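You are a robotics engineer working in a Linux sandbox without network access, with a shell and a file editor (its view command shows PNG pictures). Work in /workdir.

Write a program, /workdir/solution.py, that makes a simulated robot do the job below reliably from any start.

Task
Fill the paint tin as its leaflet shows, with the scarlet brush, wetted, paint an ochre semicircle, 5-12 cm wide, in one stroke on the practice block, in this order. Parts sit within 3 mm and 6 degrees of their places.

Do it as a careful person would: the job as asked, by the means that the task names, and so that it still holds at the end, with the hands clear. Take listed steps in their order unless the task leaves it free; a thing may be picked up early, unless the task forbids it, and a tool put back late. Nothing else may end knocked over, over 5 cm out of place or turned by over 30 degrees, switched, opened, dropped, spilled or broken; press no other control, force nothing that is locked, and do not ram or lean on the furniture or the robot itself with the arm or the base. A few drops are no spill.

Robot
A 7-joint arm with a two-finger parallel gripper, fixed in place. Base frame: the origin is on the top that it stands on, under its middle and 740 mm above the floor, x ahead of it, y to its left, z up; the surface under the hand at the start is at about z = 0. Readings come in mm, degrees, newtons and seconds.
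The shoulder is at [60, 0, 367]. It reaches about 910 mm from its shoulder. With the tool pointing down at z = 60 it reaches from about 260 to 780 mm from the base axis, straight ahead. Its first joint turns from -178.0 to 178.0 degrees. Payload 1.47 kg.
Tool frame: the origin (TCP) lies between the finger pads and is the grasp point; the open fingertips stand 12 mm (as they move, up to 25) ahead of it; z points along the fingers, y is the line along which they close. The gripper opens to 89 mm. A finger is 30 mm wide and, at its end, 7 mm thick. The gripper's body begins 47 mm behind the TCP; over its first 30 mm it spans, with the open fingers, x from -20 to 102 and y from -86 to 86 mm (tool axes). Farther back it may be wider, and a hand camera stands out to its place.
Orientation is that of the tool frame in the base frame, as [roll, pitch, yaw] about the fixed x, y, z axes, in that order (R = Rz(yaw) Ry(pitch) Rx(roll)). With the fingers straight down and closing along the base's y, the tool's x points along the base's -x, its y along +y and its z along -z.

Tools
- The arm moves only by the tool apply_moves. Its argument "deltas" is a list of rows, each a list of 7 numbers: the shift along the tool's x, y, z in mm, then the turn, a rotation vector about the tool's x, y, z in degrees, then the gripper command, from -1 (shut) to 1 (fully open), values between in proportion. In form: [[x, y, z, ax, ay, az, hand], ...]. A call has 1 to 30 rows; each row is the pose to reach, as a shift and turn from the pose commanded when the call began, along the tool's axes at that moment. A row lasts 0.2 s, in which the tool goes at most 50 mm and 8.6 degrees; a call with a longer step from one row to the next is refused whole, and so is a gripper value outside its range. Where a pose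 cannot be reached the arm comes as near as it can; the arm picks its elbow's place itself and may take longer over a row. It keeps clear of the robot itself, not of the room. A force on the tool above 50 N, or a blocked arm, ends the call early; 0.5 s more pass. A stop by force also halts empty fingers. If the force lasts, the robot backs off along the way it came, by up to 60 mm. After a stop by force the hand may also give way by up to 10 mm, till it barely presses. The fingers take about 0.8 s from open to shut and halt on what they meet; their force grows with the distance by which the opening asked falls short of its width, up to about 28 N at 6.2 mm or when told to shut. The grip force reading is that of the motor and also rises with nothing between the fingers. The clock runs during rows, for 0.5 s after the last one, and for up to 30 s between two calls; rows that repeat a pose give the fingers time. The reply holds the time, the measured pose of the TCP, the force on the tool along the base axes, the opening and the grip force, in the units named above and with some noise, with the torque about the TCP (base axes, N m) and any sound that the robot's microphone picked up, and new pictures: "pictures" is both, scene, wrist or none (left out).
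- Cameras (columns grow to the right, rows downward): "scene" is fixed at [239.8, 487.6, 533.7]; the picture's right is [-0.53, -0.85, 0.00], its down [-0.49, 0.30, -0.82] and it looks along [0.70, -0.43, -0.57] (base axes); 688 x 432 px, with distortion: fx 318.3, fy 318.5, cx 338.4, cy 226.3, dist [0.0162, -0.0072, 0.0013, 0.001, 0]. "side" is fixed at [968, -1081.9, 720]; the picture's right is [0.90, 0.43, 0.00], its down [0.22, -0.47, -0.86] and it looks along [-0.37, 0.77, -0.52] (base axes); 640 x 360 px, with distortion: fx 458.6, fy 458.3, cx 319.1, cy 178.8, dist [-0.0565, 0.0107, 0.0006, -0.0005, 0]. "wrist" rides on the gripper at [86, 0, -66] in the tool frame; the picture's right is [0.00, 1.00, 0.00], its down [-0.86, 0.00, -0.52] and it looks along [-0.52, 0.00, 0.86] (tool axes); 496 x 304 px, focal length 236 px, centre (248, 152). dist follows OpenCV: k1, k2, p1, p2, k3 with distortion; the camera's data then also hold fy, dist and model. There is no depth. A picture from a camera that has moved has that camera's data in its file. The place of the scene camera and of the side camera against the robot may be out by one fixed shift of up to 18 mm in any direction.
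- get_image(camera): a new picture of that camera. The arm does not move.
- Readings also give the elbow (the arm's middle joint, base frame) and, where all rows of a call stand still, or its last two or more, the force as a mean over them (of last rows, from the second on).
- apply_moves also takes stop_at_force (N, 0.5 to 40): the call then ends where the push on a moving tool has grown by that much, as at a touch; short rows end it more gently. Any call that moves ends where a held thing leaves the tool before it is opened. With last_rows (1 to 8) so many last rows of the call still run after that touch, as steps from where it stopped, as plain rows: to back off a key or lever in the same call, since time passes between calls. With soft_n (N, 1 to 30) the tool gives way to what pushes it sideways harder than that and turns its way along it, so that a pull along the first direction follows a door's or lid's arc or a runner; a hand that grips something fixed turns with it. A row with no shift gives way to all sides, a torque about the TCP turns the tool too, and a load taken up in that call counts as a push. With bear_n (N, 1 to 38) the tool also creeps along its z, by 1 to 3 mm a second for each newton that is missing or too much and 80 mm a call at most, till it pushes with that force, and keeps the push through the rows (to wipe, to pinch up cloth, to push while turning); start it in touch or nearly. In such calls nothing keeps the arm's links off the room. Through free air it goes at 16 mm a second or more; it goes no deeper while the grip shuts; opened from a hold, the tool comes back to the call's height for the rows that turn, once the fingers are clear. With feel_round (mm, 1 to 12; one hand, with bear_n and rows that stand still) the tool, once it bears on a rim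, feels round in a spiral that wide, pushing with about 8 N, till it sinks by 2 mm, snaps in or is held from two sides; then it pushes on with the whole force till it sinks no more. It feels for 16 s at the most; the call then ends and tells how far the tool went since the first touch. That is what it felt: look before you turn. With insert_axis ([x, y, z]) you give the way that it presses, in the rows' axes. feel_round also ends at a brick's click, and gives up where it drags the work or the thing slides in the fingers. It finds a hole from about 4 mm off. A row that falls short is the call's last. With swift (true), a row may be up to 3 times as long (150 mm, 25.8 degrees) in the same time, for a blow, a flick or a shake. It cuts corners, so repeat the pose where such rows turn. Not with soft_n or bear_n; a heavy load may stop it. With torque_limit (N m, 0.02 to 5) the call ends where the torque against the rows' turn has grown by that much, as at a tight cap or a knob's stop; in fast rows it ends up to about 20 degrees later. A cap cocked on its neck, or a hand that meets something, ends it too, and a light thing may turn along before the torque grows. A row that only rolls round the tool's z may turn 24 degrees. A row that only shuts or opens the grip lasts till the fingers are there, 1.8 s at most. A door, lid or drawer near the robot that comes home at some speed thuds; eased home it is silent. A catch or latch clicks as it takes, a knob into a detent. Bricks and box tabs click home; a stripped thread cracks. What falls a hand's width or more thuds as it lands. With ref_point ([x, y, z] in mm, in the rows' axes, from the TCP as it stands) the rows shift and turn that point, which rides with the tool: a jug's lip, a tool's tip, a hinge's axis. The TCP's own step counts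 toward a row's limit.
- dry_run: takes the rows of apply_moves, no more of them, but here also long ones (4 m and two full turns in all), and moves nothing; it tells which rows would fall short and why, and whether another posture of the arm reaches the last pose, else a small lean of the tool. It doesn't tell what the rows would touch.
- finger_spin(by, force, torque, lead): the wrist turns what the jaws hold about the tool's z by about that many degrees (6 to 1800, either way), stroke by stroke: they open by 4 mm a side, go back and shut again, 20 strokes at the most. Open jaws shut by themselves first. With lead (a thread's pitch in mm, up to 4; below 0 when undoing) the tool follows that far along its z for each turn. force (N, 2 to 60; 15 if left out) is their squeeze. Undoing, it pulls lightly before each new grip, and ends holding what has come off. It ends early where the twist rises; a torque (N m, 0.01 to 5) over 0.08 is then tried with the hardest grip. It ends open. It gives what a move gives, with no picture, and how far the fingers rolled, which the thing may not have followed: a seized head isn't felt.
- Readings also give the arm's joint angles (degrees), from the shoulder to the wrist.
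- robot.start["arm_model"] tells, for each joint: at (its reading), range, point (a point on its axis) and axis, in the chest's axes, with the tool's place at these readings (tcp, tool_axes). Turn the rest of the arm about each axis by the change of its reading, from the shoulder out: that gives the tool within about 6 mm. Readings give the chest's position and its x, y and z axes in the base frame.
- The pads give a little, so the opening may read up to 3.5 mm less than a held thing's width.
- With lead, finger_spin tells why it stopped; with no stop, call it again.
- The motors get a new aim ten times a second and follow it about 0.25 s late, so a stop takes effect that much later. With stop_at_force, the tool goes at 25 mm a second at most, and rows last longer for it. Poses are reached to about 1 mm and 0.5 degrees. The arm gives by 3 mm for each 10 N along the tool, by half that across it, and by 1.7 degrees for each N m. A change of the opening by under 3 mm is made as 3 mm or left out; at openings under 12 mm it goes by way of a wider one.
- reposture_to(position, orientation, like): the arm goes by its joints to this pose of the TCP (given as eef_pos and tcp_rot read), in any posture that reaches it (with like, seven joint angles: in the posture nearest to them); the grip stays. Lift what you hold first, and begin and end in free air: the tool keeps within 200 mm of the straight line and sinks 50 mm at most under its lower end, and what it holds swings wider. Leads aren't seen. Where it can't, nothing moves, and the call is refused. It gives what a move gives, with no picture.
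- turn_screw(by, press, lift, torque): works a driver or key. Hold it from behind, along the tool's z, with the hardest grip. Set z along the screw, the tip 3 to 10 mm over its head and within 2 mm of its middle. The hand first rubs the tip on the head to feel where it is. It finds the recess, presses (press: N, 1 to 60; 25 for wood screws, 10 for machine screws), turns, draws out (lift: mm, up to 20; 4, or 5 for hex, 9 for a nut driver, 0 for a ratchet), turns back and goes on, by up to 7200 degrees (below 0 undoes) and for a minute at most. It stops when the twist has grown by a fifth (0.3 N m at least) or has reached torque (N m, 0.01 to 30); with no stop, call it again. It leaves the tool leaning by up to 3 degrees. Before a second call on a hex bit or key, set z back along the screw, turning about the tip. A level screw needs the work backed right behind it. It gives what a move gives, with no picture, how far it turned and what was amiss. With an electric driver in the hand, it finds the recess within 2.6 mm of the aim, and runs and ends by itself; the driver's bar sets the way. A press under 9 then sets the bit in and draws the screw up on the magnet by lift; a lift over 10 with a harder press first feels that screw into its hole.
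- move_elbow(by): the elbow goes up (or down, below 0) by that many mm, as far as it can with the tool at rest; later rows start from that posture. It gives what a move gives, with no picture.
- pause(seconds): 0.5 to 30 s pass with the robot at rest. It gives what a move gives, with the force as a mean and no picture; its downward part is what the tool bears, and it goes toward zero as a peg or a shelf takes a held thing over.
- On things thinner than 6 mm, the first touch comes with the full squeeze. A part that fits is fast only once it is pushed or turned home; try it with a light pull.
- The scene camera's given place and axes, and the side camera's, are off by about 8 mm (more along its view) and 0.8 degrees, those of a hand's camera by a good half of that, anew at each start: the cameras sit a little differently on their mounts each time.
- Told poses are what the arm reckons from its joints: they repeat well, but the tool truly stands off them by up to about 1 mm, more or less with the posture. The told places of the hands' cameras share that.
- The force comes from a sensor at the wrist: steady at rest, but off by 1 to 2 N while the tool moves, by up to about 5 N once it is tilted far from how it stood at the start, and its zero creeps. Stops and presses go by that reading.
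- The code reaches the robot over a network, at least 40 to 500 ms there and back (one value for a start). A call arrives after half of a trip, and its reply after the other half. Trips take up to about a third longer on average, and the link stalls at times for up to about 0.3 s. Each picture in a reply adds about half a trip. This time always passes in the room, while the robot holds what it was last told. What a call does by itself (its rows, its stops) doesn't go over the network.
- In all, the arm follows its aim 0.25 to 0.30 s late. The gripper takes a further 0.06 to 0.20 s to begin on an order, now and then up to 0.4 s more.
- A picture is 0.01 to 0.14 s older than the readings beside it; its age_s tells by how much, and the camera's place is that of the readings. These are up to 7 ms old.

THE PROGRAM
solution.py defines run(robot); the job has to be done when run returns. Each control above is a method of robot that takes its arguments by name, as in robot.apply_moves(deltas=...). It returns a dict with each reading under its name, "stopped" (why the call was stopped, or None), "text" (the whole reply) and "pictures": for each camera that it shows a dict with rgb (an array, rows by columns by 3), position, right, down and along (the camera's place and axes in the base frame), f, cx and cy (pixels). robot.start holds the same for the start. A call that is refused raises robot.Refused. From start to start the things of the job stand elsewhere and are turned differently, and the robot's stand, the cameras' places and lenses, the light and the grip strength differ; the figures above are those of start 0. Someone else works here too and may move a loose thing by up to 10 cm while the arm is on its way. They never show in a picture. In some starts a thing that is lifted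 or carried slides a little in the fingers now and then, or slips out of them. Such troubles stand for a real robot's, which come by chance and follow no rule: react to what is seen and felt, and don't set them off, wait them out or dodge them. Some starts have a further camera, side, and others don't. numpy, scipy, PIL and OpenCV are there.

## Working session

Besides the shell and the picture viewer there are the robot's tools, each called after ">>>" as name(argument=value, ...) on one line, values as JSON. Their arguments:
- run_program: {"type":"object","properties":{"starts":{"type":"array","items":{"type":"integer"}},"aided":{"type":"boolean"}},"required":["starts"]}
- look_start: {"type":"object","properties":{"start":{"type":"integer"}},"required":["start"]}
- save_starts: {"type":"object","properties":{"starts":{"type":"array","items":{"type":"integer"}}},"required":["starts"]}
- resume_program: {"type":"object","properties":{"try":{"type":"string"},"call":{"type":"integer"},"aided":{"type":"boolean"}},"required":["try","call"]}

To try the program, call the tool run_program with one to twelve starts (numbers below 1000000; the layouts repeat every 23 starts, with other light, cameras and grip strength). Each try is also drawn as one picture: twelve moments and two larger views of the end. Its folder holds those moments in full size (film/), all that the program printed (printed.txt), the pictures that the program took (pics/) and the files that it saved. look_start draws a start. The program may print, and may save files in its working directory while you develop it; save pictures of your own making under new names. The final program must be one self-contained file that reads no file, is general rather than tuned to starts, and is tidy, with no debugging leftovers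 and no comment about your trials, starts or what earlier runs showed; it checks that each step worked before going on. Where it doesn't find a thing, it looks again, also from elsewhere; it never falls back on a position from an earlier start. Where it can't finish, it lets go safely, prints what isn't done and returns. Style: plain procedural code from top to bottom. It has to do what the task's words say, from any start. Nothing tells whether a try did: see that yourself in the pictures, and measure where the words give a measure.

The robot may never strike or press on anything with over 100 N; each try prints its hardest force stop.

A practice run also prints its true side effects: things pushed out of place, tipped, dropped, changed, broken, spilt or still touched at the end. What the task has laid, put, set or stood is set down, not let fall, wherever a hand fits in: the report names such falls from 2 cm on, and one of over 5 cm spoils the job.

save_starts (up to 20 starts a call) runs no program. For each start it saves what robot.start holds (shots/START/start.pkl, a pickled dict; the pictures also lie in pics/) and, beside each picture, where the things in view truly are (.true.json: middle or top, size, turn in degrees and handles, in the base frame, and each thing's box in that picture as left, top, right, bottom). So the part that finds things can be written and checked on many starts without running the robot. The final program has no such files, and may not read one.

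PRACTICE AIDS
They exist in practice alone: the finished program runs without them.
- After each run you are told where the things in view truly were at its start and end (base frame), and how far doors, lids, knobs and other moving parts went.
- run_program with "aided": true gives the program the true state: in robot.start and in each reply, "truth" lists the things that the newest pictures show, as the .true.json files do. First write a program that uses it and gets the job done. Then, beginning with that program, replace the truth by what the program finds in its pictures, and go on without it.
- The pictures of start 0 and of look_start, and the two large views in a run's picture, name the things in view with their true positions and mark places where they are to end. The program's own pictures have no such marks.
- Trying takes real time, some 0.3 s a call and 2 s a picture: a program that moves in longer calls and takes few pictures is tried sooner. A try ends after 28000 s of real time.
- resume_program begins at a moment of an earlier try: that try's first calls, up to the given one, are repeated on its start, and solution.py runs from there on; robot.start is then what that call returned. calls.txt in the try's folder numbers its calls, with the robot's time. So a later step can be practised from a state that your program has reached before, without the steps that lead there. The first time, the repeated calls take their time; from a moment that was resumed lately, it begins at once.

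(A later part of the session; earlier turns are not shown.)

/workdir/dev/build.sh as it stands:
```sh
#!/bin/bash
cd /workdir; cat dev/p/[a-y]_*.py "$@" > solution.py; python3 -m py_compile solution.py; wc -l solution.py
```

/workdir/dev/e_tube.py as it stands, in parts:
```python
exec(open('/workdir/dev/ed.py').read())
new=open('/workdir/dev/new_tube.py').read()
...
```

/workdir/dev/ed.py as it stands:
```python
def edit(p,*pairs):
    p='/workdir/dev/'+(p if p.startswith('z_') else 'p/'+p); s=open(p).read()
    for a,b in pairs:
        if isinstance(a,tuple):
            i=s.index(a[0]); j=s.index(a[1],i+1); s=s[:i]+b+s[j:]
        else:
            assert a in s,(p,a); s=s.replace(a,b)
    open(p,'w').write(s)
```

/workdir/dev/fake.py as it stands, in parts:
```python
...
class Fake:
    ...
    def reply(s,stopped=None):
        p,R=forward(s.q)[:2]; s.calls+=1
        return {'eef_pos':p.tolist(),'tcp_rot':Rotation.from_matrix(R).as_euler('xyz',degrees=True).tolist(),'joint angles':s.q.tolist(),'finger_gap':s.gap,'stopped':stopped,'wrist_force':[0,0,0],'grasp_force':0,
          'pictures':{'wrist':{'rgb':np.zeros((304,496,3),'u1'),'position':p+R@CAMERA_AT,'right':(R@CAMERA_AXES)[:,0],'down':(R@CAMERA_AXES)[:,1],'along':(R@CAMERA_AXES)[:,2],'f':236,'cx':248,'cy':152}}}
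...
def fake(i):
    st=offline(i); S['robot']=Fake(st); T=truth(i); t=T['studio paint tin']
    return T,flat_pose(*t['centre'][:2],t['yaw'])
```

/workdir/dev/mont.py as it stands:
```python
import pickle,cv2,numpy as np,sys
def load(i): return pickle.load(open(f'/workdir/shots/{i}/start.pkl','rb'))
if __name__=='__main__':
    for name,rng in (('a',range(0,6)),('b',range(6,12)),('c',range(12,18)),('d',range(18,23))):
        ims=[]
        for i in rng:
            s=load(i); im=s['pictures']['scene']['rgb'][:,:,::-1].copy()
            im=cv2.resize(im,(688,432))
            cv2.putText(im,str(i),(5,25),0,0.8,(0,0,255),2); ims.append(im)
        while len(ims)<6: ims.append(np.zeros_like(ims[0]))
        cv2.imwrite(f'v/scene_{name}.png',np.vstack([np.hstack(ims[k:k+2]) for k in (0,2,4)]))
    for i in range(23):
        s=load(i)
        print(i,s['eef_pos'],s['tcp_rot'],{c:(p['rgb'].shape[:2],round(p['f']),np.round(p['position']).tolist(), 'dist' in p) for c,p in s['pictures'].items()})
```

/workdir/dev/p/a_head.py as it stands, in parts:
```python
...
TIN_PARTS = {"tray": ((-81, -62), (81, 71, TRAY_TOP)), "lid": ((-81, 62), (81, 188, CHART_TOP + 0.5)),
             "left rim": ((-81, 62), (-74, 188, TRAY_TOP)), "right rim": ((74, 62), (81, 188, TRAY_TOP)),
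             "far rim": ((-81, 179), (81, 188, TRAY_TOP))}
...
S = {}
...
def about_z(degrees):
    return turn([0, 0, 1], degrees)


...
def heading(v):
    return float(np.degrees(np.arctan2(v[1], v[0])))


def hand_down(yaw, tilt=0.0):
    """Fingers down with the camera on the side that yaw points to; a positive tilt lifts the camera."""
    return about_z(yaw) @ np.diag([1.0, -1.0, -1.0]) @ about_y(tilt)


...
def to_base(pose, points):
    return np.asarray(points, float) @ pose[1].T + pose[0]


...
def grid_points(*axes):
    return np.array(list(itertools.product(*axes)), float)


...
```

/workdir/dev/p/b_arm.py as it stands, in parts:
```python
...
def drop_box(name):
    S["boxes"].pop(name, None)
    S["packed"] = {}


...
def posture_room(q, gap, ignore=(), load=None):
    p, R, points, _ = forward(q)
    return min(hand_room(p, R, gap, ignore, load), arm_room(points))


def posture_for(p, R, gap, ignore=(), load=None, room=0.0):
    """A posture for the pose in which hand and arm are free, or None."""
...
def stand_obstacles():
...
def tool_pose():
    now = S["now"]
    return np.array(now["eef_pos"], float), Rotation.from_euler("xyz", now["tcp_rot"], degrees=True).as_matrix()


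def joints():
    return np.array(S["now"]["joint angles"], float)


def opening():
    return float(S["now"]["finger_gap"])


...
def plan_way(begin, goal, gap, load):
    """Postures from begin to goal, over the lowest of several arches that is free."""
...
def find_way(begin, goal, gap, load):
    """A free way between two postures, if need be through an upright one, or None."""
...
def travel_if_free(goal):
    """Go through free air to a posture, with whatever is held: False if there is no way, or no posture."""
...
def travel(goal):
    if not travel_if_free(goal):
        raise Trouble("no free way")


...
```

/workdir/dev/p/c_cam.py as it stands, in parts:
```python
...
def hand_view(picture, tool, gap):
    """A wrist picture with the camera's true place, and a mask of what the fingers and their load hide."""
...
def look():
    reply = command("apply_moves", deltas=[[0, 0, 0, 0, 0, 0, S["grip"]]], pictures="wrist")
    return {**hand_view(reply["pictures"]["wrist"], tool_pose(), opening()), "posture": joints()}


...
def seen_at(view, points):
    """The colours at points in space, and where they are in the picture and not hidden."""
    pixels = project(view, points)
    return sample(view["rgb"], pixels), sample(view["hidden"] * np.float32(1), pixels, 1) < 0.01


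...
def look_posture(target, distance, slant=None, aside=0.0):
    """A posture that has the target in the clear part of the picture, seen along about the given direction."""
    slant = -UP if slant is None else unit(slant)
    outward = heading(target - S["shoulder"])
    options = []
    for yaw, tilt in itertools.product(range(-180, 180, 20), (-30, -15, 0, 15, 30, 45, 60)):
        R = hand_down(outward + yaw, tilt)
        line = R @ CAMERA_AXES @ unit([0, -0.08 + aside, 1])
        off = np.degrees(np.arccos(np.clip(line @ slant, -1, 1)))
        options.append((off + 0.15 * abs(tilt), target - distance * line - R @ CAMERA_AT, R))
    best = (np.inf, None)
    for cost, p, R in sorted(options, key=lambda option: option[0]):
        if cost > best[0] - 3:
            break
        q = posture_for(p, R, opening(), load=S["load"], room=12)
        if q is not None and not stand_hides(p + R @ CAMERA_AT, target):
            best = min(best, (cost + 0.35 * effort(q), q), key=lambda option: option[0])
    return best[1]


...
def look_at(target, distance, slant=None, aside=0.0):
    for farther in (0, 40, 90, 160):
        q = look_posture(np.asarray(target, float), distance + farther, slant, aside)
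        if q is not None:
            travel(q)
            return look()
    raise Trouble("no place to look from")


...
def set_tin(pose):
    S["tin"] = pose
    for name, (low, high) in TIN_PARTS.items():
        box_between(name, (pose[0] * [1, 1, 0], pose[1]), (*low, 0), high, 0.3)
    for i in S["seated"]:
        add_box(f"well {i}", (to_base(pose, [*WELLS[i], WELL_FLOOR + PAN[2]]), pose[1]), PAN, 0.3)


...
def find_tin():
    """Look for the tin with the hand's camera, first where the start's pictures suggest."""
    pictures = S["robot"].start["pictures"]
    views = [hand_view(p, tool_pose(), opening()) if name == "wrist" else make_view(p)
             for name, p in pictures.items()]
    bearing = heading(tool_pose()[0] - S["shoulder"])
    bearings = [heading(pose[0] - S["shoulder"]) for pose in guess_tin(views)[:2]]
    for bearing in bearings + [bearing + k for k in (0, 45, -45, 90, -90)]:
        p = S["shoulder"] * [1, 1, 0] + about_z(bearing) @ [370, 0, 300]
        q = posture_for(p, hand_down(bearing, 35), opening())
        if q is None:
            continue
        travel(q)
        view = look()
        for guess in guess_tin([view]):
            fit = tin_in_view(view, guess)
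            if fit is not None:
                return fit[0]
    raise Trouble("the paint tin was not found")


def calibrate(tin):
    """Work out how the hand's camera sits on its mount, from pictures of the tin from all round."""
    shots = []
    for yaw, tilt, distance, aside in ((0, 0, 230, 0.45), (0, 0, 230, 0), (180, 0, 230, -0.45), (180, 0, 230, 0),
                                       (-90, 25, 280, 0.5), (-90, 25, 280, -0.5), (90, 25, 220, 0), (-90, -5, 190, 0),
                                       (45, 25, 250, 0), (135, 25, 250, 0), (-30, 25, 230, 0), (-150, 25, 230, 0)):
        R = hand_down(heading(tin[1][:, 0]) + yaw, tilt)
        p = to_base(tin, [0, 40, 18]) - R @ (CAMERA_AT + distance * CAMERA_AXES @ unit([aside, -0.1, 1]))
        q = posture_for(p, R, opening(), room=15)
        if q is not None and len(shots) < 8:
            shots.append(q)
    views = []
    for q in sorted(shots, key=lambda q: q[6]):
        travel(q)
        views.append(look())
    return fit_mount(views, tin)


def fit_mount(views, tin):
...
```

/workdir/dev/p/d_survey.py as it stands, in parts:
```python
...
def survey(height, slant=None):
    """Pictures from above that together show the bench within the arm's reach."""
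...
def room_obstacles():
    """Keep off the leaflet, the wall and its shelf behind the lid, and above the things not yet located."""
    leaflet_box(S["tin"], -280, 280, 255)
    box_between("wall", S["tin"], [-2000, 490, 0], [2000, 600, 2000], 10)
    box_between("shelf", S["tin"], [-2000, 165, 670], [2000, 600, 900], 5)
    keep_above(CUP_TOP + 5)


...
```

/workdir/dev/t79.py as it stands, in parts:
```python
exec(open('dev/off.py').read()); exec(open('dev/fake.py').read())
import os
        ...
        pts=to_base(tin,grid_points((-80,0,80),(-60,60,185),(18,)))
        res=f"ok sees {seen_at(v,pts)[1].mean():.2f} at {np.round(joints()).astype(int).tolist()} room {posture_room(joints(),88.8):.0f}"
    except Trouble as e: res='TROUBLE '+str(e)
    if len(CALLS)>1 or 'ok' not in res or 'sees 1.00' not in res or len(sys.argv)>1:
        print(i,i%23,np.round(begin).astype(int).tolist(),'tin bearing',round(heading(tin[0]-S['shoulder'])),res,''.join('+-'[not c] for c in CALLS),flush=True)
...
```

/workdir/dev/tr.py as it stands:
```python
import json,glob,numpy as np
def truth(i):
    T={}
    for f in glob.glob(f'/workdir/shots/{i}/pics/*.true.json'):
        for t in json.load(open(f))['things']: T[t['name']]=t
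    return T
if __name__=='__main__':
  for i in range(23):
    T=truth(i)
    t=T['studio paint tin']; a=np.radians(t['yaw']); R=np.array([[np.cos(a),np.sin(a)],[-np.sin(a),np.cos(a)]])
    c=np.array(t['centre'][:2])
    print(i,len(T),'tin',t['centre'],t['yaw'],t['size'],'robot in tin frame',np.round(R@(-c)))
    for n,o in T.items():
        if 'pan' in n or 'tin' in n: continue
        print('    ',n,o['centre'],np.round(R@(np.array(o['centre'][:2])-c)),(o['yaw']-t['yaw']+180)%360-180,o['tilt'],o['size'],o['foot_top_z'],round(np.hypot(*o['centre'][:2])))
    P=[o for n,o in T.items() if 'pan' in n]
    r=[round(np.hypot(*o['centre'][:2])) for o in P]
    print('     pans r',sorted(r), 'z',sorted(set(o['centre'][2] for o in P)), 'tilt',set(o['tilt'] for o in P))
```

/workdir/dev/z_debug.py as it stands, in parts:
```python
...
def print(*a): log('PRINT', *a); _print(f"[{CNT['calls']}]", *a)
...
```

```bash
cd /workdir && python3 - <<'EOF'
exec(open('/workdir/dev/ed.py').read())
edit('c_cam.py',
('''        q = look_posture(np.asarray(target, float), distance + farther, slant, aside)
        if q is not None:
            travel(q)
            return look()
''','''        if travel_if_free(look_posture(np.asarray(target, float), distance + farther, slant, aside)):
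            return look()
'''),
('''        p = S["shoulder"] * [1, 1, 0] + about_z(bearing) @ [370, 0, 300]
        q = posture_for(p, hand_down(bearing, 35), opening())
        if q is None:
            continue
        travel(q)
''','''        p = S["shoulder"] * [1, 1, 0] + about_z(bearing) @ [420, 0, 300]
        if not travel_if_free(posture_for(p, hand_down(bearing, 30), opening())):
            continue
'''),
('''    views = []
    for q in sorted(shots, key=lambda q: q[6]):
        travel(q)
        views.append(look())
    return fit_mount(views, tin)
''','''    return fit_mount([look() for q in sorted(shots, key=lambda q: q[6]) if travel_if_free(q)], tin)
'''))
EOF
cat > dev/t81.py <<'EOF'
exec(open('dev/off.py').read()); exec(open('dev/fake.py').read())
import os
ids=sorted(int(d) for d in os.listdir('shots') if d.isdigit())
D={}
for i in ids:
    T,tin=fake(i); D[i]=(dict(S),tin,joints())
for radius,tilt in ((370,35),(400,30),(420,30),(420,25),(440,25),(440,30)):
    bad=0; fall=0; seen=[]; rooms=[]; j2=[]
    for i in ids:
        s,tin,begin=D[i]; S.clear(); S.update(s); stand_obstacles()
        for err in (0,):
            bearing=heading(tin[0]-S['shoulder'])+err
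            p=S["shoulder"]*[1,1,0]+about_z(bearing)@[radius,0,300]; R=hand_down(bearing,tilt)
            q=posture_for(p,R,88.8)
            if q is None: bad+=1; continue
            if plan_way(begin,q,88.8,None) is None:
                fall+=1
                if find_way(begin,q,88.8,None) is None: bad+=1
            S['robot'].q=q; S['now']=S['robot'].reply()
            v=hand_view(S['now']['pictures']['wrist'],tool_pose(),88.8)
            pts=to_base(tin,grid_points((-94,0,94),(-74,60,198),(18,)))
            seen.append(seen_at(v,pts)[1].mean()); j2.append(q[1])
            set_tin(tin); room_obstacles(); rooms.append(posture_room(q,88.8))
            for n in ('leaflet','wall','shelf','clutter',*TIN_PARTS): drop_box(n)
    print(radius,tilt,'bad',bad,'fallback',fall,'not all seen',int(np.sum(np.array(seen)<1)),'min seen',round(min(seen),2),'min room',round(min(rooms)),'j2',round(np.mean(j2)),flush=True)
EOF
time python3 dev/t81.py
```

```text
370 35 bad 20 fallback 9 not all seen 6 min seen 0.89 min room 7 j2 -38
400 30 bad 0 fallback 8 not all seen 10 min seen 0.89 min room 23 j2 -29
420 30 bad 0 fallback 5 not all seen 12 min seen 0.89 min room 40 j2 -24
420 25 bad 0 fallback 5 not all seen 31 min seen 0.89 min room 46 j2 -22
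440 25 bad 0 fallback 3 not all seen 16 min seen 0.89 min room 64 j2 -18
440 30 bad 0 fallback 3 not all seen 22 min seen 0.89 min room 58 j2 -19
real	0m23.302s
user	0m20.408s
sys	0m0.419s
```

```bash
cd /workdir && sed -i 's/for radius,tilt in (.*$/for radius,tilt,z in ((420,30,340),(420,30,370),(420,35,340),(420,25,360),(430,30,360),(400,25,360)):/; s/\[radius,0,300\]/[radius,0,z]/; s/print(radius,tilt,/print(radius,tilt,z,/' dev/t81.py && time python3 dev/t81.py
```

```text
420 30 340 bad 0 fallback 8 not all seen 12 min seen 0.89 min room 23 j2 -29
420 30 370 bad 0 fallback 8 not all seen 10 min seen 0.89 min room 15 j2 -31
420 35 340 bad 0 fallback 8 not all seen 24 min seen 0.89 min room 17 j2 -30
420 25 360 bad 0 fallback 8 not all seen 0 min seen 1.0 min room 26 j2 -28
430 30 360 bad 0 fallback 8 not all seen 18 min seen 0.89 min room 25 j2 -28
400 25 360 bad 0 fallback 8 not all seen 4 min seen 0.89 min room 11 j2 -32
real	0m25.947s
user	0m24.606s
sys	0m0.225s
```

```bash
cd /workdir && python3 - <<'EOF'
exec(open('/workdir/dev/ed.py').read())
edit('c_cam.py',('@ [420, 0, 300]','@ [420, 0, 360]'),('hand_down(bearing, 30)','hand_down(bearing, 25)'))
EOF
cat > dev/t82.py <<'EOF'
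exec(open('dev/off.py').read()); exec(open('dev/fake.py').read())
import os
class Seen(Exception): pass
real_look=look; real_find=find_way; real_plan=plan_way
def find_way(*a):
    del PL[:]; r=real_find(*a); CALLS.append('-' if r is None else '.' if len(PL)==1 else 'v'); return r
def plan_way(*a):
    PL.append(1); return real_plan(*a)
def fit_mount(views,tin): CALLS.append(f'|{len(views)}|'); return tin
def stop(): raise Seen()
ids=[int(a) for a in sys.argv[1:]] or sorted(int(d) for d in os.listdir('shots') if d.isdigit())
for i in ids:
    T,tin=fake(i); S['held']=None; CALLS=[]; PL=[]; look=stop
    try: find_tin(); res='?'
    except Seen:
        v=hand_view(S['robot'].reply()['pictures']['wrist'],tool_pose(),88.8)
        res=f"sees {seen_at(v,to_base(tin,grid_points((-80,0,80),(-60,60,185),(18,))))[1].mean():.2f}"
    look=real_look; set_tin(tin); room_obstacles(); res+=f' room {posture_room(joints(),88.8):.0f}'
    calibrate(tin); S['mount']=np.array([1e-6]*6); n=len(survey(300))
    s=''.join(CALLS)
    if '-' in s or 'sees 1.00' not in res or '|8|' not in s: print(i,i%23,res,s,n,flush=True)
print('done',len(ids))
EOF
time timeout 570 python3 dev/t82.py
```

```text
done 84
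real	5m45.052s
user	5m30.607s
sys	0m2.181s
```

```bash
cd /workdir && cat > dev/z_first.py <<'EOF'


def run(robot):
    begin(robot)
    real = look
    count = []
    def counted():
        count.append(1)
        return real()
    globals()["look"] = counted
    tin = find_tin()
    first = len(count)
    set_tin(tin); room_obstacles()
    fine = calibrate(tin)
    print("looks", first, "calib", len(count) - first, np.round(tin[0]), np.round(fine[0], 1), round(heading(fine[1][:, 0]), 1))
EOF
dev/build.sh dev/z_first.py; ls shots | sort -n | tr '\n' ' '
```

```text
2267 solution.py
0 1 2 3 4 5 6 7 8 9 10 11 12 13 14 15 16 17 18 19 20 21 22 86 200 201 202 203 204 205 206 207 208 209 210 211 212 213 214 215 216 217 218 219 220 221 222 224 225 229 230 231 232 237 242 247 248 252 253 254 255 260 265 270 276 277 288 293 299 300 311 316 322 323 334 339 345 346 357 362 368 369 380 385 
```

>>> run_program(starts=[242,288,299,380,201,202,203,204,205,206])

```text
start 242: the program ran to its end; ended at 46 s after 25 calls; force stops 0; side effects: none; picture: runs/073_start242/film.png
truly, at the start (base frame, mm): studio paint tin middle [509.0, -184.0, 17.0], turned -45.0 degrees; lemon yellow whole pan middle [315.0, -36.0, 18.0], turned 124.0 degrees; yellow ochre whole pan middle [392.0, -32.0, 18.0], turned 62.0 degrees; orange whole pan middle [423.0, 23.0, 18.0], turned 138.0 degrees; cadmium red whole pan middle [450.0, 148.0, 18.0], turned -131.0 degrees; rose whole pan middle [296.0, 51.0, 18.0], turned 26.0 degrees; violet whole pan middle [306.0, -133.0, 10.0], turned -95.0 degrees; cobalt blue whole pan middle [320.0, 136.0, 18.0], turned -96.0 degrees; turquoise whole pan middle [231.0, 35.0, 18.0], turned 149.0 degrees; sap green whole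 pan middle [190.0, -201.0, 6.0], turned -172.0 degrees; burnt umber whole pan middle [191.0, -137.0, 6.0], turned -119.0 degrees; lamp black whole pan middle [239.0, -167.0, 6.0], turned 177.0 degrees; chinese white whole pan middle [563.0, 51.0, 18.0], turned 113.0 degrees; travel brush tube middle [474.0, 64.0, 24.0], turned -45.0 degrees; scarlet brush middle [767.0, -315.0, 27.0], turned 135.0 degrees; practice block middle [647.0, -336.0, 16.0], turned -45.0 degrees
truly, at the end (base frame, mm): studio paint tin middle [509.0, -184.0, 17.0], turned -45.0 degrees; lemon yellow whole pan middle [315.0, -36.0, 18.0], turned 124.0 degrees; yellow ochre whole pan middle [392.0, -32.0, 18.0], turned 62.0 degrees; orange whole pan middle [423.0, 23.0, 18.0], turned 138.0 degrees; cadmium red whole pan middle [450.0, 148.0, 18.0], turned -131.0 degrees; rose whole pan middle [296.0, 51.0, 18.0], turned 26.0 degrees; violet whole pan middle [306.0, -133.0, 10.0], turned -95.0 degrees; cobalt blue whole pan middle [320.0, 136.0, 18.0], turned -96.0 degrees; turquoise whole pan middle [231.0, 35.0, 18.0], turned 149.0 degrees; sap green whole pan middle [190.0, -201.0, 6.0], turned -172.0 degrees; burnt umber whole pan middle [191.0, -137.0, 6.0], turned -119.0 degrees; lamp black whole pan middle [239.0, -167.0, 6.0], turned 177.0 degrees; chinese white whole pan middle [563.0, 51.0, 18.0], turned 113.0 degrees; travel brush tube middle [474.0, 64.0, 24.0], turned -45.0 degrees; scarlet brush middle [767.0, -315.0, 27.0], turned 135.0 degrees; practice block middle [647.0, -336.0, 16.0], turned -45.0 degrees
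looks 1 calib 8 [ 508. -183.    8.] [ 5.081e+02 -1.838e+02 -3.000e-01] -44.9

start 288: the program ran to its end; ended at 42 s after 25 calls; force stops 0; side effects: none; picture: runs/073_start288/film.png
truly, at the start (base frame, mm): studio paint tin middle [509.0, -184.0, 17.0], turned -45.0 degrees; lemon yellow whole pan middle [315.0, -36.0, 18.0], turned 124.0 degrees; yellow ochre whole pan middle [392.0, -32.0, 18.0], turned 62.0 degrees; orange whole pan middle [423.0, 23.0, 18.0], turned 138.0 degrees; cadmium red whole pan middle [450.0, 148.0, 18.0], turned -131.0 degrees; rose whole pan middle [296.0, 51.0, 18.0], turned 26.0 degrees; violet whole pan middle [306.0, -133.0, 10.0], turned -95.0 degrees; cobalt blue whole pan middle [320.0, 136.0, 18.0], turned -96.0 degrees; turquoise whole pan middle [231.0, 35.0, 18.0], turned 149.0 degrees; sap green whole pan middle [190.0, -201.0, 6.0], turned -172.0 degrees; burnt umber whole pan middle [191.0, -137.0, 6.0], turned -119.0 degrees; lamp black whole pan middle [239.0, -167.0, 6.0], turned 177.0 degrees; chinese white whole pan middle [563.0, 51.0, 18.0], turned 113.0 degrees; travel brush tube middle [474.0, 64.0, 24.0], turned -45.0 degrees; scarlet brush middle [767.0, -315.0, 27.0], turned 135.0 degrees; practice block middle [647.0, -336.0, 16.0], turned -45.0 degrees
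truly, at the end (base frame, mm): studio paint tin middle [509.0, -184.0, 17.0], turned -45.0 degrees; lemon yellow whole pan middle [315.0, -36.0, 18.0], turned 124.0 degrees; yellow ochre whole pan middle [392.0, -32.0, 18.0], turned 62.0 degrees; orange whole pan middle [423.0, 23.0, 18.0], turned 138.0 degrees; cadmium red whole pan middle [450.0, 148.0, 18.0], turned -131.0 degrees; rose whole pan middle [296.0, 51.0, 18.0], turned 26.0 degrees; violet whole pan middle [306.0, -133.0, 10.0], turned -95.0 degrees; cobalt blue whole pan middle [320.0, 136.0, 18.0], turned -96.0 degrees; turquoise whole pan middle [231.0, 35.0, 18.0], turned 149.0 degrees; sap green whole pan middle [190.0, -201.0, 6.0], turned -172.0 degrees; burnt umber whole pan middle [191.0, -137.0, 6.0], turned -119.0 degrees; lamp black whole pan middle [239.0, -167.0, 6.0], turned 177.0 degrees; chinese white whole pan middle [563.0, 51.0, 18.0], turned 113.0 degrees; travel brush tube middle [474.0, 64.0, 24.0], turned -45.0 degrees; scarlet brush middle [767.0, -315.0, 27.0], turned 135.0 degrees; practice block middle [647.0, -336.0, 16.0], turned -45.0 degrees
looks 1 calib 8 [ 515. -185.    2.] [ 5.091e+02 -1.853e+02 -4.000e-01] -45.0

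start 299: the program ran to its end; ended at 48 s after 25 calls; force stops 0; side effects: none; picture: runs/073_start299/film.png
truly, at the start (base frame, mm): studio paint tin middle [501.0, -149.0, 17.0], turned -45.0 degrees; lemon yellow whole pan middle [238.0, 6.0, 18.0], turned -120.0 degrees; yellow ochre whole pan middle [226.0, 84.0, 18.0], turned 141.0 degrees; orange whole pan middle [423.0, 45.0, 18.0], turned -73.0 degrees; cadmium red whole pan middle [348.0, 174.0, 18.0], turned 84.0 degrees; rose whole pan middle [233.0, -52.0, 6.0], turned 75.0 degrees; violet whole pan middle [253.0, -119.0, 6.0], turned -110.0 degrees; cobalt blue whole pan middle [371.0, 127.0, 18.0], turned -123.0 degrees; turquoise whole pan middle [346.0, -29.0, 18.0], turned -84.0 degrees; sap green whole pan middle [408.0, -73.0, 18.0], turned -130.0 degrees; burnt umber whole pan middle [418.0, -207.0, 6.0], turned 23.0 degrees; lamp black whole pan middle [482.0, -267.0, 6.0], turned -143.0 degrees; chinese white whole pan middle [644.0, 14.0, 18.0], turned 107.0 degrees; travel brush tube middle [468.0, 99.0, 24.0], turned -45.0 degrees; scarlet brush middle [759.0, -281.0, 27.0], turned 135.0 degrees; practice block middle [638.0, -302.0, 16.0], turned -45.0 degrees
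truly, at the end (base frame, mm): studio paint tin middle [501.0, -149.0, 17.0], turned -45.0 degrees; lemon yellow whole pan middle [238.0, 6.0, 18.0], turned -120.0 degrees; yellow ochre whole pan middle [226.0, 84.0, 18.0], turned 141.0 degrees; orange whole pan middle [423.0, 45.0, 18.0], turned -73.0 degrees; cadmium red whole pan middle [348.0, 174.0, 18.0], turned 84.0 degrees; rose whole pan middle [233.0, -52.0, 6.0], turned 75.0 degrees; violet whole pan middle [253.0, -119.0, 6.0], turned -110.0 degrees; cobalt blue whole pan middle [371.0, 127.0, 18.0], turned -123.0 degrees; turquoise whole pan middle [346.0, -29.0, 18.0], turned -84.0 degrees; sap green whole pan middle [408.0, -73.0, 18.0], turned -130.0 degrees; burnt umber whole pan middle [418.0, -207.0, 6.0], turned 23.0 degrees; lamp black whole pan middle [482.0, -267.0, 6.0], turned -143.0 degrees; chinese white whole pan middle [644.0, 14.0, 18.0], turned 107.0 degrees; travel brush tube middle [468.0, 99.0, 24.0], turned -45.0 degrees; scarlet brush middle [759.0, -281.0, 27.0], turned 135.0 degrees; practice block middle [638.0, -302.0, 16.0], turned -45.0 degrees
looks 1 calib 8 [ 499. -148.    1.] [ 499.3 -147.6    0. ] -45.3

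start 380: the program ran to its end; ended at 45 s after 25 calls; force stops 0; side effects: none; picture: runs/073_start380/film.png
truly, at the start (base frame, mm): studio paint tin middle [509.0, -184.0, 17.0], turned -45.0 degrees; lemon yellow whole pan middle [315.0, -36.0, 18.0], turned 124.0 degrees; yellow ochre whole pan middle [392.0, -32.0, 18.0], turned 62.0 degrees; orange whole pan middle [423.0, 23.0, 18.0], turned 138.0 degrees; cadmium red whole pan middle [450.0, 148.0, 18.0], turned -131.0 degrees; rose whole pan middle [296.0, 51.0, 18.0], turned 26.0 degrees; violet whole pan middle [306.0, -133.0, 10.0], turned -95.0 degrees; cobalt blue whole pan middle [320.0, 136.0, 18.0], turned -96.0 degrees; turquoise whole pan middle [231.0, 35.0, 18.0], turned 149.0 degrees; sap green whole pan middle [190.0, -201.0, 6.0], turned -172.0 degrees; burnt umber whole pan middle [191.0, -137.0, 6.0], turned -119.0 degrees; lamp black whole pan middle [239.0, -167.0, 6.0], turned 177.0 degrees; chinese white whole pan middle [563.0, 51.0, 18.0], turned 113.0 degrees; travel brush tube middle [474.0, 64.0, 24.0], turned -45.0 degrees; scarlet brush middle [767.0, -315.0, 27.0], turned 135.0 degrees; practice block middle [647.0, -336.0, 16.0], turned -45.0 degrees
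truly, at the end (base frame, mm): studio paint tin middle [509.0, -184.0, 17.0], turned -45.0 degrees; lemon yellow whole pan middle [315.0, -36.0, 18.0], turned 124.0 degrees; yellow ochre whole pan middle [392.0, -32.0, 18.0], turned 62.0 degrees; orange whole pan middle [423.0, 23.0, 18.0], turned 138.0 degrees; cadmium red whole pan middle [450.0, 148.0, 18.0], turned -131.0 degrees; rose whole pan middle [296.0, 51.0, 18.0], turned 26.0 degrees; violet whole pan middle [306.0, -133.0, 10.0], turned -95.0 degrees; cobalt blue whole pan middle [320.0, 136.0, 18.0], turned -96.0 degrees; turquoise whole pan middle [231.0, 35.0, 18.0], turned 149.0 degrees; sap green whole pan middle [190.0, -201.0, 6.0], turned -172.0 degrees; burnt umber whole pan middle [191.0, -137.0, 6.0], turned -119.0 degrees; lamp black whole pan middle [239.0, -167.0, 6.0], turned 177.0 degrees; chinese white whole pan middle [563.0, 51.0, 18.0], turned 113.0 degrees; travel brush tube middle [474.0, 64.0, 24.0], turned -45.0 degrees; scarlet brush middle [767.0, -315.0, 27.0], turned 135.0 degrees; practice block middle [647.0, -336.0, 16.0], turned -45.0 degrees
looks 1 calib 8 [ 508. -189.    6.] [ 5.094e+02 -1.844e+02  3.000e-01] -44.9

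start 201: the program ran to its end; ended at 39 s after 22 calls; force stops 0; side effects: none; picture: runs/073_start201/film.png
truly, at the start (base frame, mm): studio paint tin middle [509.0, -184.0, 17.0], turned -45.0 degrees; lemon yellow whole pan middle [415.0, -227.0, 6.0], turned 38.0 degrees; yellow ochre whole pan middle [341.0, -147.0, 14.0], turned -83.0 degrees; orange whole pan middle [555.0, 91.0, 18.0], turned -176.0 degrees; cadmium red whole pan middle [397.0, 31.0, 18.0], turned 126.0 degrees; rose whole pan middle [366.0, -57.0, 18.0], turned -82.0 degrees; violet whole pan middle [286.0, -24.0, 18.0], turned 152.0 degrees; cobalt blue whole pan middle [453.0, 168.0, 18.0], turned 57.0 degrees; turquoise whole pan middle [236.0, -140.0, 6.0], turned 132.0 degrees; sap green whole pan middle [493.0, -352.0, 6.0], turned -107.0 degrees; burnt umber whole pan middle [218.0, -206.0, 6.0], turned 137.0 degrees; lamp black whole pan middle [288.0, 47.0, 18.0], turned 88.0 degrees; chinese white whole pan middle [513.0, 130.0, 18.0], turned -176.0 degrees; travel brush tube middle [474.0, 64.0, 24.0], turned -45.0 degrees; scarlet brush middle [767.0, -315.0, 27.0], turned 135.0 degrees; practice block middle [647.0, -336.0, 16.0], turned -45.0 degrees
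truly, at the end (base frame, mm): studio paint tin middle [509.0, -184.0, 17.0], turned -45.0 degrees; lemon yellow whole pan middle [415.0, -227.0, 6.0], turned 38.0 degrees; yellow ochre whole pan middle [341.0, -147.0, 14.0], turned -83.0 degrees; orange whole pan middle [555.0, 91.0, 18.0], turned -176.0 degrees; cadmium red whole pan middle [397.0, 31.0, 18.0], turned 126.0 degrees; rose whole pan middle [366.0, -57.0, 18.0], turned -82.0 degrees; violet whole pan middle [286.0, -24.0, 18.0], turned 152.0 degrees; cobalt blue whole pan middle [453.0, 168.0, 18.0], turned 57.0 degrees; turquoise whole pan middle [236.0, -140.0, 6.0], turned 132.0 degrees; sap green whole pan middle [493.0, -352.0, 6.0], turned -107.0 degrees; burnt umber whole pan middle [218.0, -206.0, 6.0], turned 137.0 degrees; lamp black whole pan middle [288.0, 47.0, 18.0], turned 88.0 degrees; chinese white whole pan middle [513.0, 130.0, 18.0], turned -176.0 degrees; travel brush tube middle [474.0, 64.0, 24.0], turned -45.0 degrees; scarlet brush middle [767.0, -315.0, 27.0], turned 135.0 degrees; practice block middle [647.0, -336.0, 16.0], turned -45.0 degrees
looks 1 calib 8 [ 511. -179.   -6.] [ 5.085e+02 -1.851e+02 -3.000e-01] -45.0

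start 202: the program ran to its end; ended at 33 s after 20 calls; force stops 0; side effects: none; picture: runs/073_start202/film.png
truly, at the start (base frame, mm): studio paint tin middle [505.0, 238.0, 17.0], turned 0.0 degrees; lemon yellow whole pan middle [273.0, 193.0, 18.0], turned 37.0 degrees; yellow ochre whole pan middle [137.0, 220.0, 18.0], turned -92.0 degrees; orange whole pan middle [385.0, 371.0, 18.0], turned 55.0 degrees; cadmium red whole pan middle [136.0, 275.0, 18.0], turned 65.0 degrees; rose whole pan middle [402.0, 134.0, 10.0], turned 65.0 degrees; violet whole pan middle [336.0, 213.0, 18.0], turned -174.0 degrees; cobalt blue whole pan middle [110.0, 341.0, 18.0], turned -176.0 degrees; turquoise whole pan middle [352.0, -43.0, 6.0], turned -135.0 degrees; sap green whole pan middle [671.0, 99.0, 6.0], turned 16.0 degrees; burnt umber whole pan middle [461.0, 127.0, 6.0], turned -23.0 degrees; lamp black whole pan middle [211.0, 155.0, 18.0], turned 84.0 degrees; chinese white whole pan middle [329.0, 351.0, 18.0], turned -114.0 degrees; travel brush tube middle [305.0, 388.0, 24.0], turned 0.0 degrees; scarlet brush middle [780.0, 327.0, 27.0], turned 180.0 degrees; practice block middle [710.0, 227.0, 16.0], turned 0.0 degrees
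truly, at the end (base frame, mm): studio paint tin middle [505.0, 238.0, 17.0], turned 0.0 degrees; lemon yellow whole pan middle [273.0, 193.0, 18.0], turned 37.0 degrees; yellow ochre whole pan middle [137.0, 220.0, 18.0], turned -92.0 degrees; orange whole pan middle [385.0, 371.0, 18.0], turned 55.0 degrees; cadmium red whole pan middle [136.0, 275.0, 18.0], turned 65.0 degrees; rose whole pan middle [402.0, 134.0, 10.0], turned 65.0 degrees; violet whole pan middle [336.0, 213.0, 18.0], turned -174.0 degrees; cobalt blue whole pan middle [110.0, 341.0, 18.0], turned -176.0 degrees; turquoise whole pan middle [352.0, -43.0, 6.0], turned -135.0 degrees; sap green whole pan middle [671.0, 99.0, 6.0], turned 16.0 degrees; burnt umber whole pan middle [461.0, 127.0, 6.0], turned -23.0 degrees; lamp black whole pan middle [211.0, 155.0, 18.0], turned 84.0 degrees; chinese white whole pan middle [329.0, 351.0, 18.0], turned -114.0 degrees; travel brush tube middle [305.0, 388.0, 24.0], turned 0.0 degrees; scarlet brush middle [780.0, 327.0, 27.0], turned 180.0 degrees; practice block middle [710.0, 227.0, 16.0], turned 0.0 degrees
looks 1 calib 8 [509. 234.  13.] [505.3 236.   -0.8] -0.2

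start 203: the program ran to its end; ended at 47 s after 21 calls; force stops 0; side effects: none; picture: runs/073_start203/film.png
truly, at the start (base frame, mm): studio paint tin middle [237.0, 349.0, 17.0], turned -92.0 degrees; lemon yellow whole pan middle [224.0, 501.0, 18.0], turned 78.0 degrees; yellow ochre whole pan middle [177.0, 716.0, 18.0], turned 31.0 degrees; orange whole pan middle [447.0, 267.0, 18.0], turned -155.0 degrees; cadmium red whole pan middle [393.0, 667.0, 18.0], turned 90.0 degrees; rose whole pan middle [66.0, 592.0, 6.0], turned 170.0 degrees; violet whole pan middle [89.0, 504.0, 6.0], turned -96.0 degrees; cobalt blue whole pan middle [345.0, 690.0, 18.0], turned -10.0 degrees; turquoise whole pan middle [157.0, 612.0, 15.0], turned 68.0 degrees; sap green whole pan middle [208.0, 660.0, 18.0], turned 59.0 degrees; burnt umber whole pan middle [235.0, 601.0, 18.0], turned -37.0 degrees; lamp black whole pan middle [196.0, 551.0, 18.0], turned 60.0 degrees; chinese white whole pan middle [345.0, 471.0, 18.0], turned 10.0 degrees; travel brush tube middle [395.0, 543.0, 24.0], turned -92.0 degrees; scarlet brush middle [316.0, 71.0, 27.0], turned 88.0 degrees; practice block middle [219.0, 145.0, 16.0], turned -92.0 degrees
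truly, at the end (base frame, mm): studio paint tin middle [237.0, 349.0, 17.0], turned -92.0 degrees; lemon yellow whole pan middle [224.0, 501.0, 18.0], turned 78.0 degrees; yellow ochre whole pan middle [177.0, 716.0, 18.0], turned 31.0 degrees; orange whole pan middle [447.0, 267.0, 18.0], turned -155.0 degrees; cadmium red whole pan middle [393.0, 667.0, 18.0], turned 90.0 degrees; rose whole pan middle [66.0, 592.0, 6.0], turned 170.0 degrees; violet whole pan middle [89.0, 504.0, 6.0], turned -96.0 degrees; cobalt blue whole pan middle [345.0, 690.0, 18.0], turned -10.0 degrees; turquoise whole pan middle [157.0, 612.0, 15.0], turned 68.0 degrees; sap green whole pan middle [208.0, 660.0, 18.0], turned 59.0 degrees; burnt umber whole pan middle [235.0, 601.0, 18.0], turned -37.0 degrees; lamp black whole pan middle [196.0, 551.0, 18.0], turned 60.0 degrees; chinese white whole pan middle [345.0, 471.0, 18.0], turned 10.0 degrees; travel brush tube middle [395.0, 543.0, 24.0], turned -92.0 degrees; scarlet brush middle [316.0, 71.0, 27.0], turned 88.0 degrees; practice block middle [219.0, 145.0, 16.0], turned -92.0 degrees
looks 1 calib 8 [233. 350.   3.] [236.2 349.7  -0.4] -92.3

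start 204: the program ran to its end; ended at 46 s after 25 calls; force stops 0; side effects: none; picture: runs/073_start204/film.png
truly, at the start (base frame, mm): studio paint tin middle [453.0, 127.0, 17.0], turned -135.0 degrees; lemon yellow whole pan middle [577.0, 305.0, 18.0], turned 44.0 degrees; yellow ochre whole pan middle [592.0, 403.0, 12.0], turned -132.0 degrees; orange whole pan middle [755.0, 132.0, 18.0], turned 37.0 degrees; cadmium red whole pan middle [779.0, 312.0, 18.0], turned 168.0 degrees; rose whole pan middle [717.0, 355.0, 18.0], turned 166.0 degrees; violet whole pan middle [269.0, 139.0, 6.0], turned -167.0 degrees; cobalt blue whole pan middle [616.0, 240.0, 18.0], turned 19.0 degrees; turquoise whole pan middle [634.0, 351.0, 18.0], turned 91.0 degrees; sap green whole pan middle [653.0, 456.0, 14.0], turned -133.0 degrees; burnt umber whole pan middle [323.0, 139.0, 10.0], turned 135.0 degrees; lamp black whole pan middle [389.0, 214.0, 10.0], turned -75.0 degrees; chinese white whole pan middle [637.0, -34.0, 13.0], turned 101.0 degrees; travel brush tube middle [700.0, 162.0, 24.0], turned -135.0 degrees; scarlet brush middle [322.0, -131.0, 27.0], turned 45.0 degrees; practice block middle [301.0, -11.0, 16.0], turned -135.0 degrees
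truly, at the end (base frame, mm): studio paint tin middle [453.0, 127.0, 17.0], turned -135.0 degrees; lemon yellow whole pan middle [577.0, 305.0, 18.0], turned 44.0 degrees; yellow ochre whole pan middle [592.0, 403.0, 12.0], turned -132.0 degrees; orange whole pan middle [755.0, 132.0, 18.0], turned 37.0 degrees; cadmium red whole pan middle [779.0, 312.0, 18.0], turned 168.0 degrees; rose whole pan middle [717.0, 355.0, 18.0], turned 166.0 degrees; violet whole pan middle [269.0, 139.0, 6.0], turned -167.0 degrees; cobalt blue whole pan middle [616.0, 240.0, 18.0], turned 19.0 degrees; turquoise whole pan middle [634.0, 351.0, 18.0], turned 91.0 degrees; sap green whole pan middle [653.0, 456.0, 14.0], turned -133.0 degrees; burnt umber whole pan middle [323.0, 139.0, 10.0], turned 135.0 degrees; lamp black whole pan middle [389.0, 214.0, 10.0], turned -75.0 degrees; chinese white whole pan middle [637.0, -34.0, 13.0], turned 101.0 degrees; travel brush tube middle [700.0, 162.0, 24.0], turned -135.0 degrees; scarlet brush middle [322.0, -131.0, 27.0], turned 45.0 degrees; practice block middle [301.0, -11.0, 16.0], turned -135.0 degrees
looks 1 calib 8 [451. 131.  -2.] [452.8 126.8  -0.9] -135.0

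start 205: the program ran to its end; ended at 41 s after 21 calls; force stops 0; side effects: none; picture: runs/073_start205/film.png
truly, at the start (base frame, mm): studio paint tin middle [230.0, 310.0, 17.0], turned -90.0 degrees; lemon yellow whole pan middle [249.0, 518.0, 18.0], turned -103.0 degrees; yellow ochre whole pan middle [131.0, 233.0, 12.0], turned -79.0 degrees; orange whole pan middle [340.0, 492.0, 18.0], turned 121.0 degrees; cadmium red whole pan middle [325.0, 565.0, 18.0], turned -176.0 degrees; rose whole pan middle [254.0, 453.0, 18.0], turned 120.0 degrees; violet whole pan middle [162.0, 677.0, 18.0], turned -66.0 degrees; cobalt blue whole pan middle [441.0, 547.0, 18.0], turned -140.0 degrees; turquoise whole pan middle [82.0, 637.0, 6.0], turned 51.0 degrees; sap green whole pan middle [125.0, 350.0, 6.0], turned 108.0 degrees; burnt umber whole pan middle [204.0, 466.0, 18.0], turned 97.0 degrees; lamp black whole pan middle [131.0, 552.0, 6.0], turned 18.0 degrees; chinese white whole pan middle [443.0, 326.0, 18.0], turned -95.0 degrees; travel brush tube middle [380.0, 510.0, 24.0], turned -90.0 degrees; scarlet brush middle [320.0, 35.0, 27.0], turned 90.0 degrees; practice block middle [220.0, 105.0, 16.0], turned -90.0 degrees
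truly, at the end (base frame, mm): studio paint tin middle [230.0, 310.0, 17.0], turned -90.0 degrees; lemon yellow whole pan middle [249.0, 518.0, 18.0], turned -103.0 degrees; yellow ochre whole pan middle [131.0, 233.0, 12.0], turned -79.0 degrees; orange whole pan middle [340.0, 492.0, 18.0], turned 121.0 degrees; cadmium red whole pan middle [325.0, 565.0, 18.0], turned -176.0 degrees; rose whole pan middle [254.0, 453.0, 18.0], turned 120.0 degrees; violet whole pan middle [162.0, 677.0, 18.0], turned -66.0 degrees; cobalt blue whole pan middle [441.0, 547.0, 18.0], turned -140.0 degrees; turquoise whole pan middle [82.0, 637.0, 6.0], turned 51.0 degrees; sap green whole pan middle [125.0, 350.0, 6.0], turned 108.0 degrees; burnt umber whole pan middle [204.0, 466.0, 18.0], turned 97.0 degrees; lamp black whole pan middle [131.0, 552.0, 6.0], turned 18.0 degrees; chinese white whole pan middle [443.0, 326.0, 18.0], turned -95.0 degrees; travel brush tube middle [380.0, 510.0, 24.0], turned -90.0 degrees; scarlet brush middle [320.0, 35.0, 27.0], turned 90.0 degrees; practice block middle [220.0, 105.0, 16.0], turned -90.0 degrees
looks 1 calib 8 [233. 311.   8.] [229.3 309.3   0.4] -89.9

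start 206: the program ran to its end; ended at 37 s after 22 calls; force stops 0; side effects: none; picture: runs/073_start206/film.png
truly, at the start (base frame, mm): studio paint tin middle [490.0, 230.0, 17.0], turned 0.0 degrees; lemon yellow whole pan middle [270.0, 127.0, 6.0], turned 171.0 degrees; yellow ochre whole pan middle [269.0, -20.0, 6.0], turned 55.0 degrees; orange whole pan middle [465.0, 478.0, 6.0], turned -96.0 degrees; cadmium red whole pan middle [118.0, 281.0, 18.0], turned 85.0 degrees; rose whole pan middle [423.0, 123.0, 10.0], turned -51.0 degrees; violet whole pan middle [330.0, 237.0, 18.0], turned -93.0 degrees; cobalt blue whole pan middle [208.0, 376.0, 18.0], turned 177.0 degrees; turquoise whole pan middle [165.0, 243.0, 18.0], turned -118.0 degrees; sap green whole pan middle [308.0, 178.0, 18.0], turned 72.0 degrees; burnt umber whole pan middle [197.0, 191.0, 18.0], turned -49.0 degrees; lamp black whole pan middle [174.0, 121.0, 10.0], turned -91.0 degrees; chinese white whole pan middle [280.0, 297.0, 18.0], turned -117.0 degrees; travel brush tube middle [290.0, 380.0, 24.0], turned 0.0 degrees; scarlet brush middle [765.0, 320.0, 27.0], turned 180.0 degrees; practice block middle [695.0, 220.0, 16.0], turned 0.0 degrees
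truly, at the end (base frame, mm): studio paint tin middle [490.0, 230.0, 17.0], turned 0.0 degrees; lemon yellow whole pan middle [270.0, 127.0, 6.0], turned 171.0 degrees; yellow ochre whole pan middle [269.0, -20.0, 6.0], turned 55.0 degrees; orange whole pan middle [465.0, 478.0, 6.0], turned -96.0 degrees; cadmium red whole pan middle [118.0, 281.0, 18.0], turned 85.0 degrees; rose whole pan middle [423.0, 123.0, 10.0], turned -51.0 degrees; violet whole pan middle [330.0, 237.0, 18.0], turned -93.0 degrees; cobalt blue whole pan middle [208.0, 376.0, 18.0], turned 177.0 degrees; turquoise whole pan middle [165.0, 243.0, 18.0], turned -118.0 degrees; sap green whole pan middle [308.0, 178.0, 18.0], turned 72.0 degrees; burnt umber whole pan middle [197.0, 191.0, 18.0], turned -49.0 degrees; lamp black whole pan middle [174.0, 121.0, 10.0], turned -91.0 degrees; chinese white whole pan middle [280.0, 297.0, 18.0], turned -117.0 degrees; travel brush tube middle [290.0, 380.0, 24.0], turned 0.0 degrees; scarlet brush middle [765.0, 320.0, 27.0], turned 180.0 degrees; practice block middle [695.0, 220.0, 16.0], turned 0.0 degrees
looks 1 calib 8 [492. 226.  -3.] [ 4.908e+02  2.295e+02 -3.000e-01] -0.0
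```

```bash
cd /workdir && dev/build.sh && cp solution.py dev/sol_v5.py && awk 'length>120' solution.py | wc -l && python3 - <<'EOF'
import ast,re
src=open('/workdir/solution.py').read(); t=ast.parse(src)
names=[n.name for n in t.body if isinstance(n,(ast.FunctionDef,ast.ClassDef))]
for n in t.body:
    if isinstance(n,ast.Assign):
        for x in ast.walk(n.targets[0]):
            if isinstance(x,ast.Name): names.append(x.id)
print('unused',[n for n in names if len(re.findall(r'\b'+n+r'\b',src))<2], 'dups',[n for n in set(names) if names.count(n)>1])
print([l for l in src.splitlines() if re.search(r'open\(|truth|pickle|debug|trial|print\(',l)])
EOF
python3 -m pyflakes solution.py 2>&1 | head; diff dev/sol_v4.py solution.py | head -100
```

```text
2252 solution.py
0
unused [] dups []
['                print(f"A place could not be examined: {trouble}")', '        print(f"While backing off: {trouble}")', '            print(f"Trying again: {trouble}")', '            print("Not done: " + ", ".join(name for name, *_ in steps[done:]))', '        print("The tin is filled and the semicircle is painted.")', '        print(f"The hand could not be moved clear: {trouble}")']
python3.13: No module named pyflakes
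388,390c388,389
< def travel(goal):
<     """Go through free air to a posture, with whatever is held."""
<     begin, gap, load = joints(), opening(), S["load"]
---
> def find_way(begin, goal, gap, load):
>     """A free way between two postures, if need be through an upright one, or None."""
392,398c391,403
<     if route is None:
<         middle = np.array([(begin[0] + goal[0]) / 2, 0, 0, 130, 0, 50, (begin[6] + goal[6]) / 2])
<         legs = plan_way(begin, middle, gap, load), plan_way(middle, goal, gap, load)
<         if None in legs:
<             raise Trouble("no free way")
<         route = legs[0] + legs[1]
<     for q in route:
---
>     for part in (0.5, 0, 1):
>         if route is None:
>             first, *_, last = begin + part * (goal - begin)
>             upright = np.array([first, 0, 0, 130, 0, 50, last])
>             legs = plan_way(begin, upright, gap, load), plan_way(upright, goal, gap, load)
>             route = None if None in legs else legs[0] + legs[1]
>     return route
> 
> 
> def travel_if_free(goal):
>     """Go through free air to a posture, with whatever is held: False if there is no way, or no posture."""
>     route = None if goal is None else find_way(joints(), goal, opening(), S["load"])
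>     for q in route or ():
400a406,411
>     return route is not None
> 
> 
> def travel(goal):
>     if not travel_if_free(goal):
>         raise Trouble("no free way")
517,519c528
<         q = look_posture(np.asarray(target, float), distance + farther, slant, aside)
<         if q is not None:
<             travel(q)
---
>         if travel_if_free(look_posture(np.asarray(target, float), distance + farther, slant, aside)):
708,710c717,718
<         p = S["shoulder"] * [1, 1, 0] + about_z(bearing) @ [370, 0, 300]
<         q = posture_for(p, hand_down(bearing, 35), opening())
<         if q is None:
---
>         p = S["shoulder"] * [1, 1, 0] + about_z(bearing) @ [420, 0, 360]
>         if not travel_if_free(posture_for(p, hand_down(bearing, 25), opening())):
712d719
<         travel(q)
732,736c739
<     views = []
<     for q in sorted(shots, key=lambda q: q[6]):
<         travel(q)
<         views.append(look())
<     return fit_mount(views, tin)
---
>     return fit_mount([look() for q in sorted(shots, key=lambda q: q[6]) if travel_if_free(q)], tin)
```

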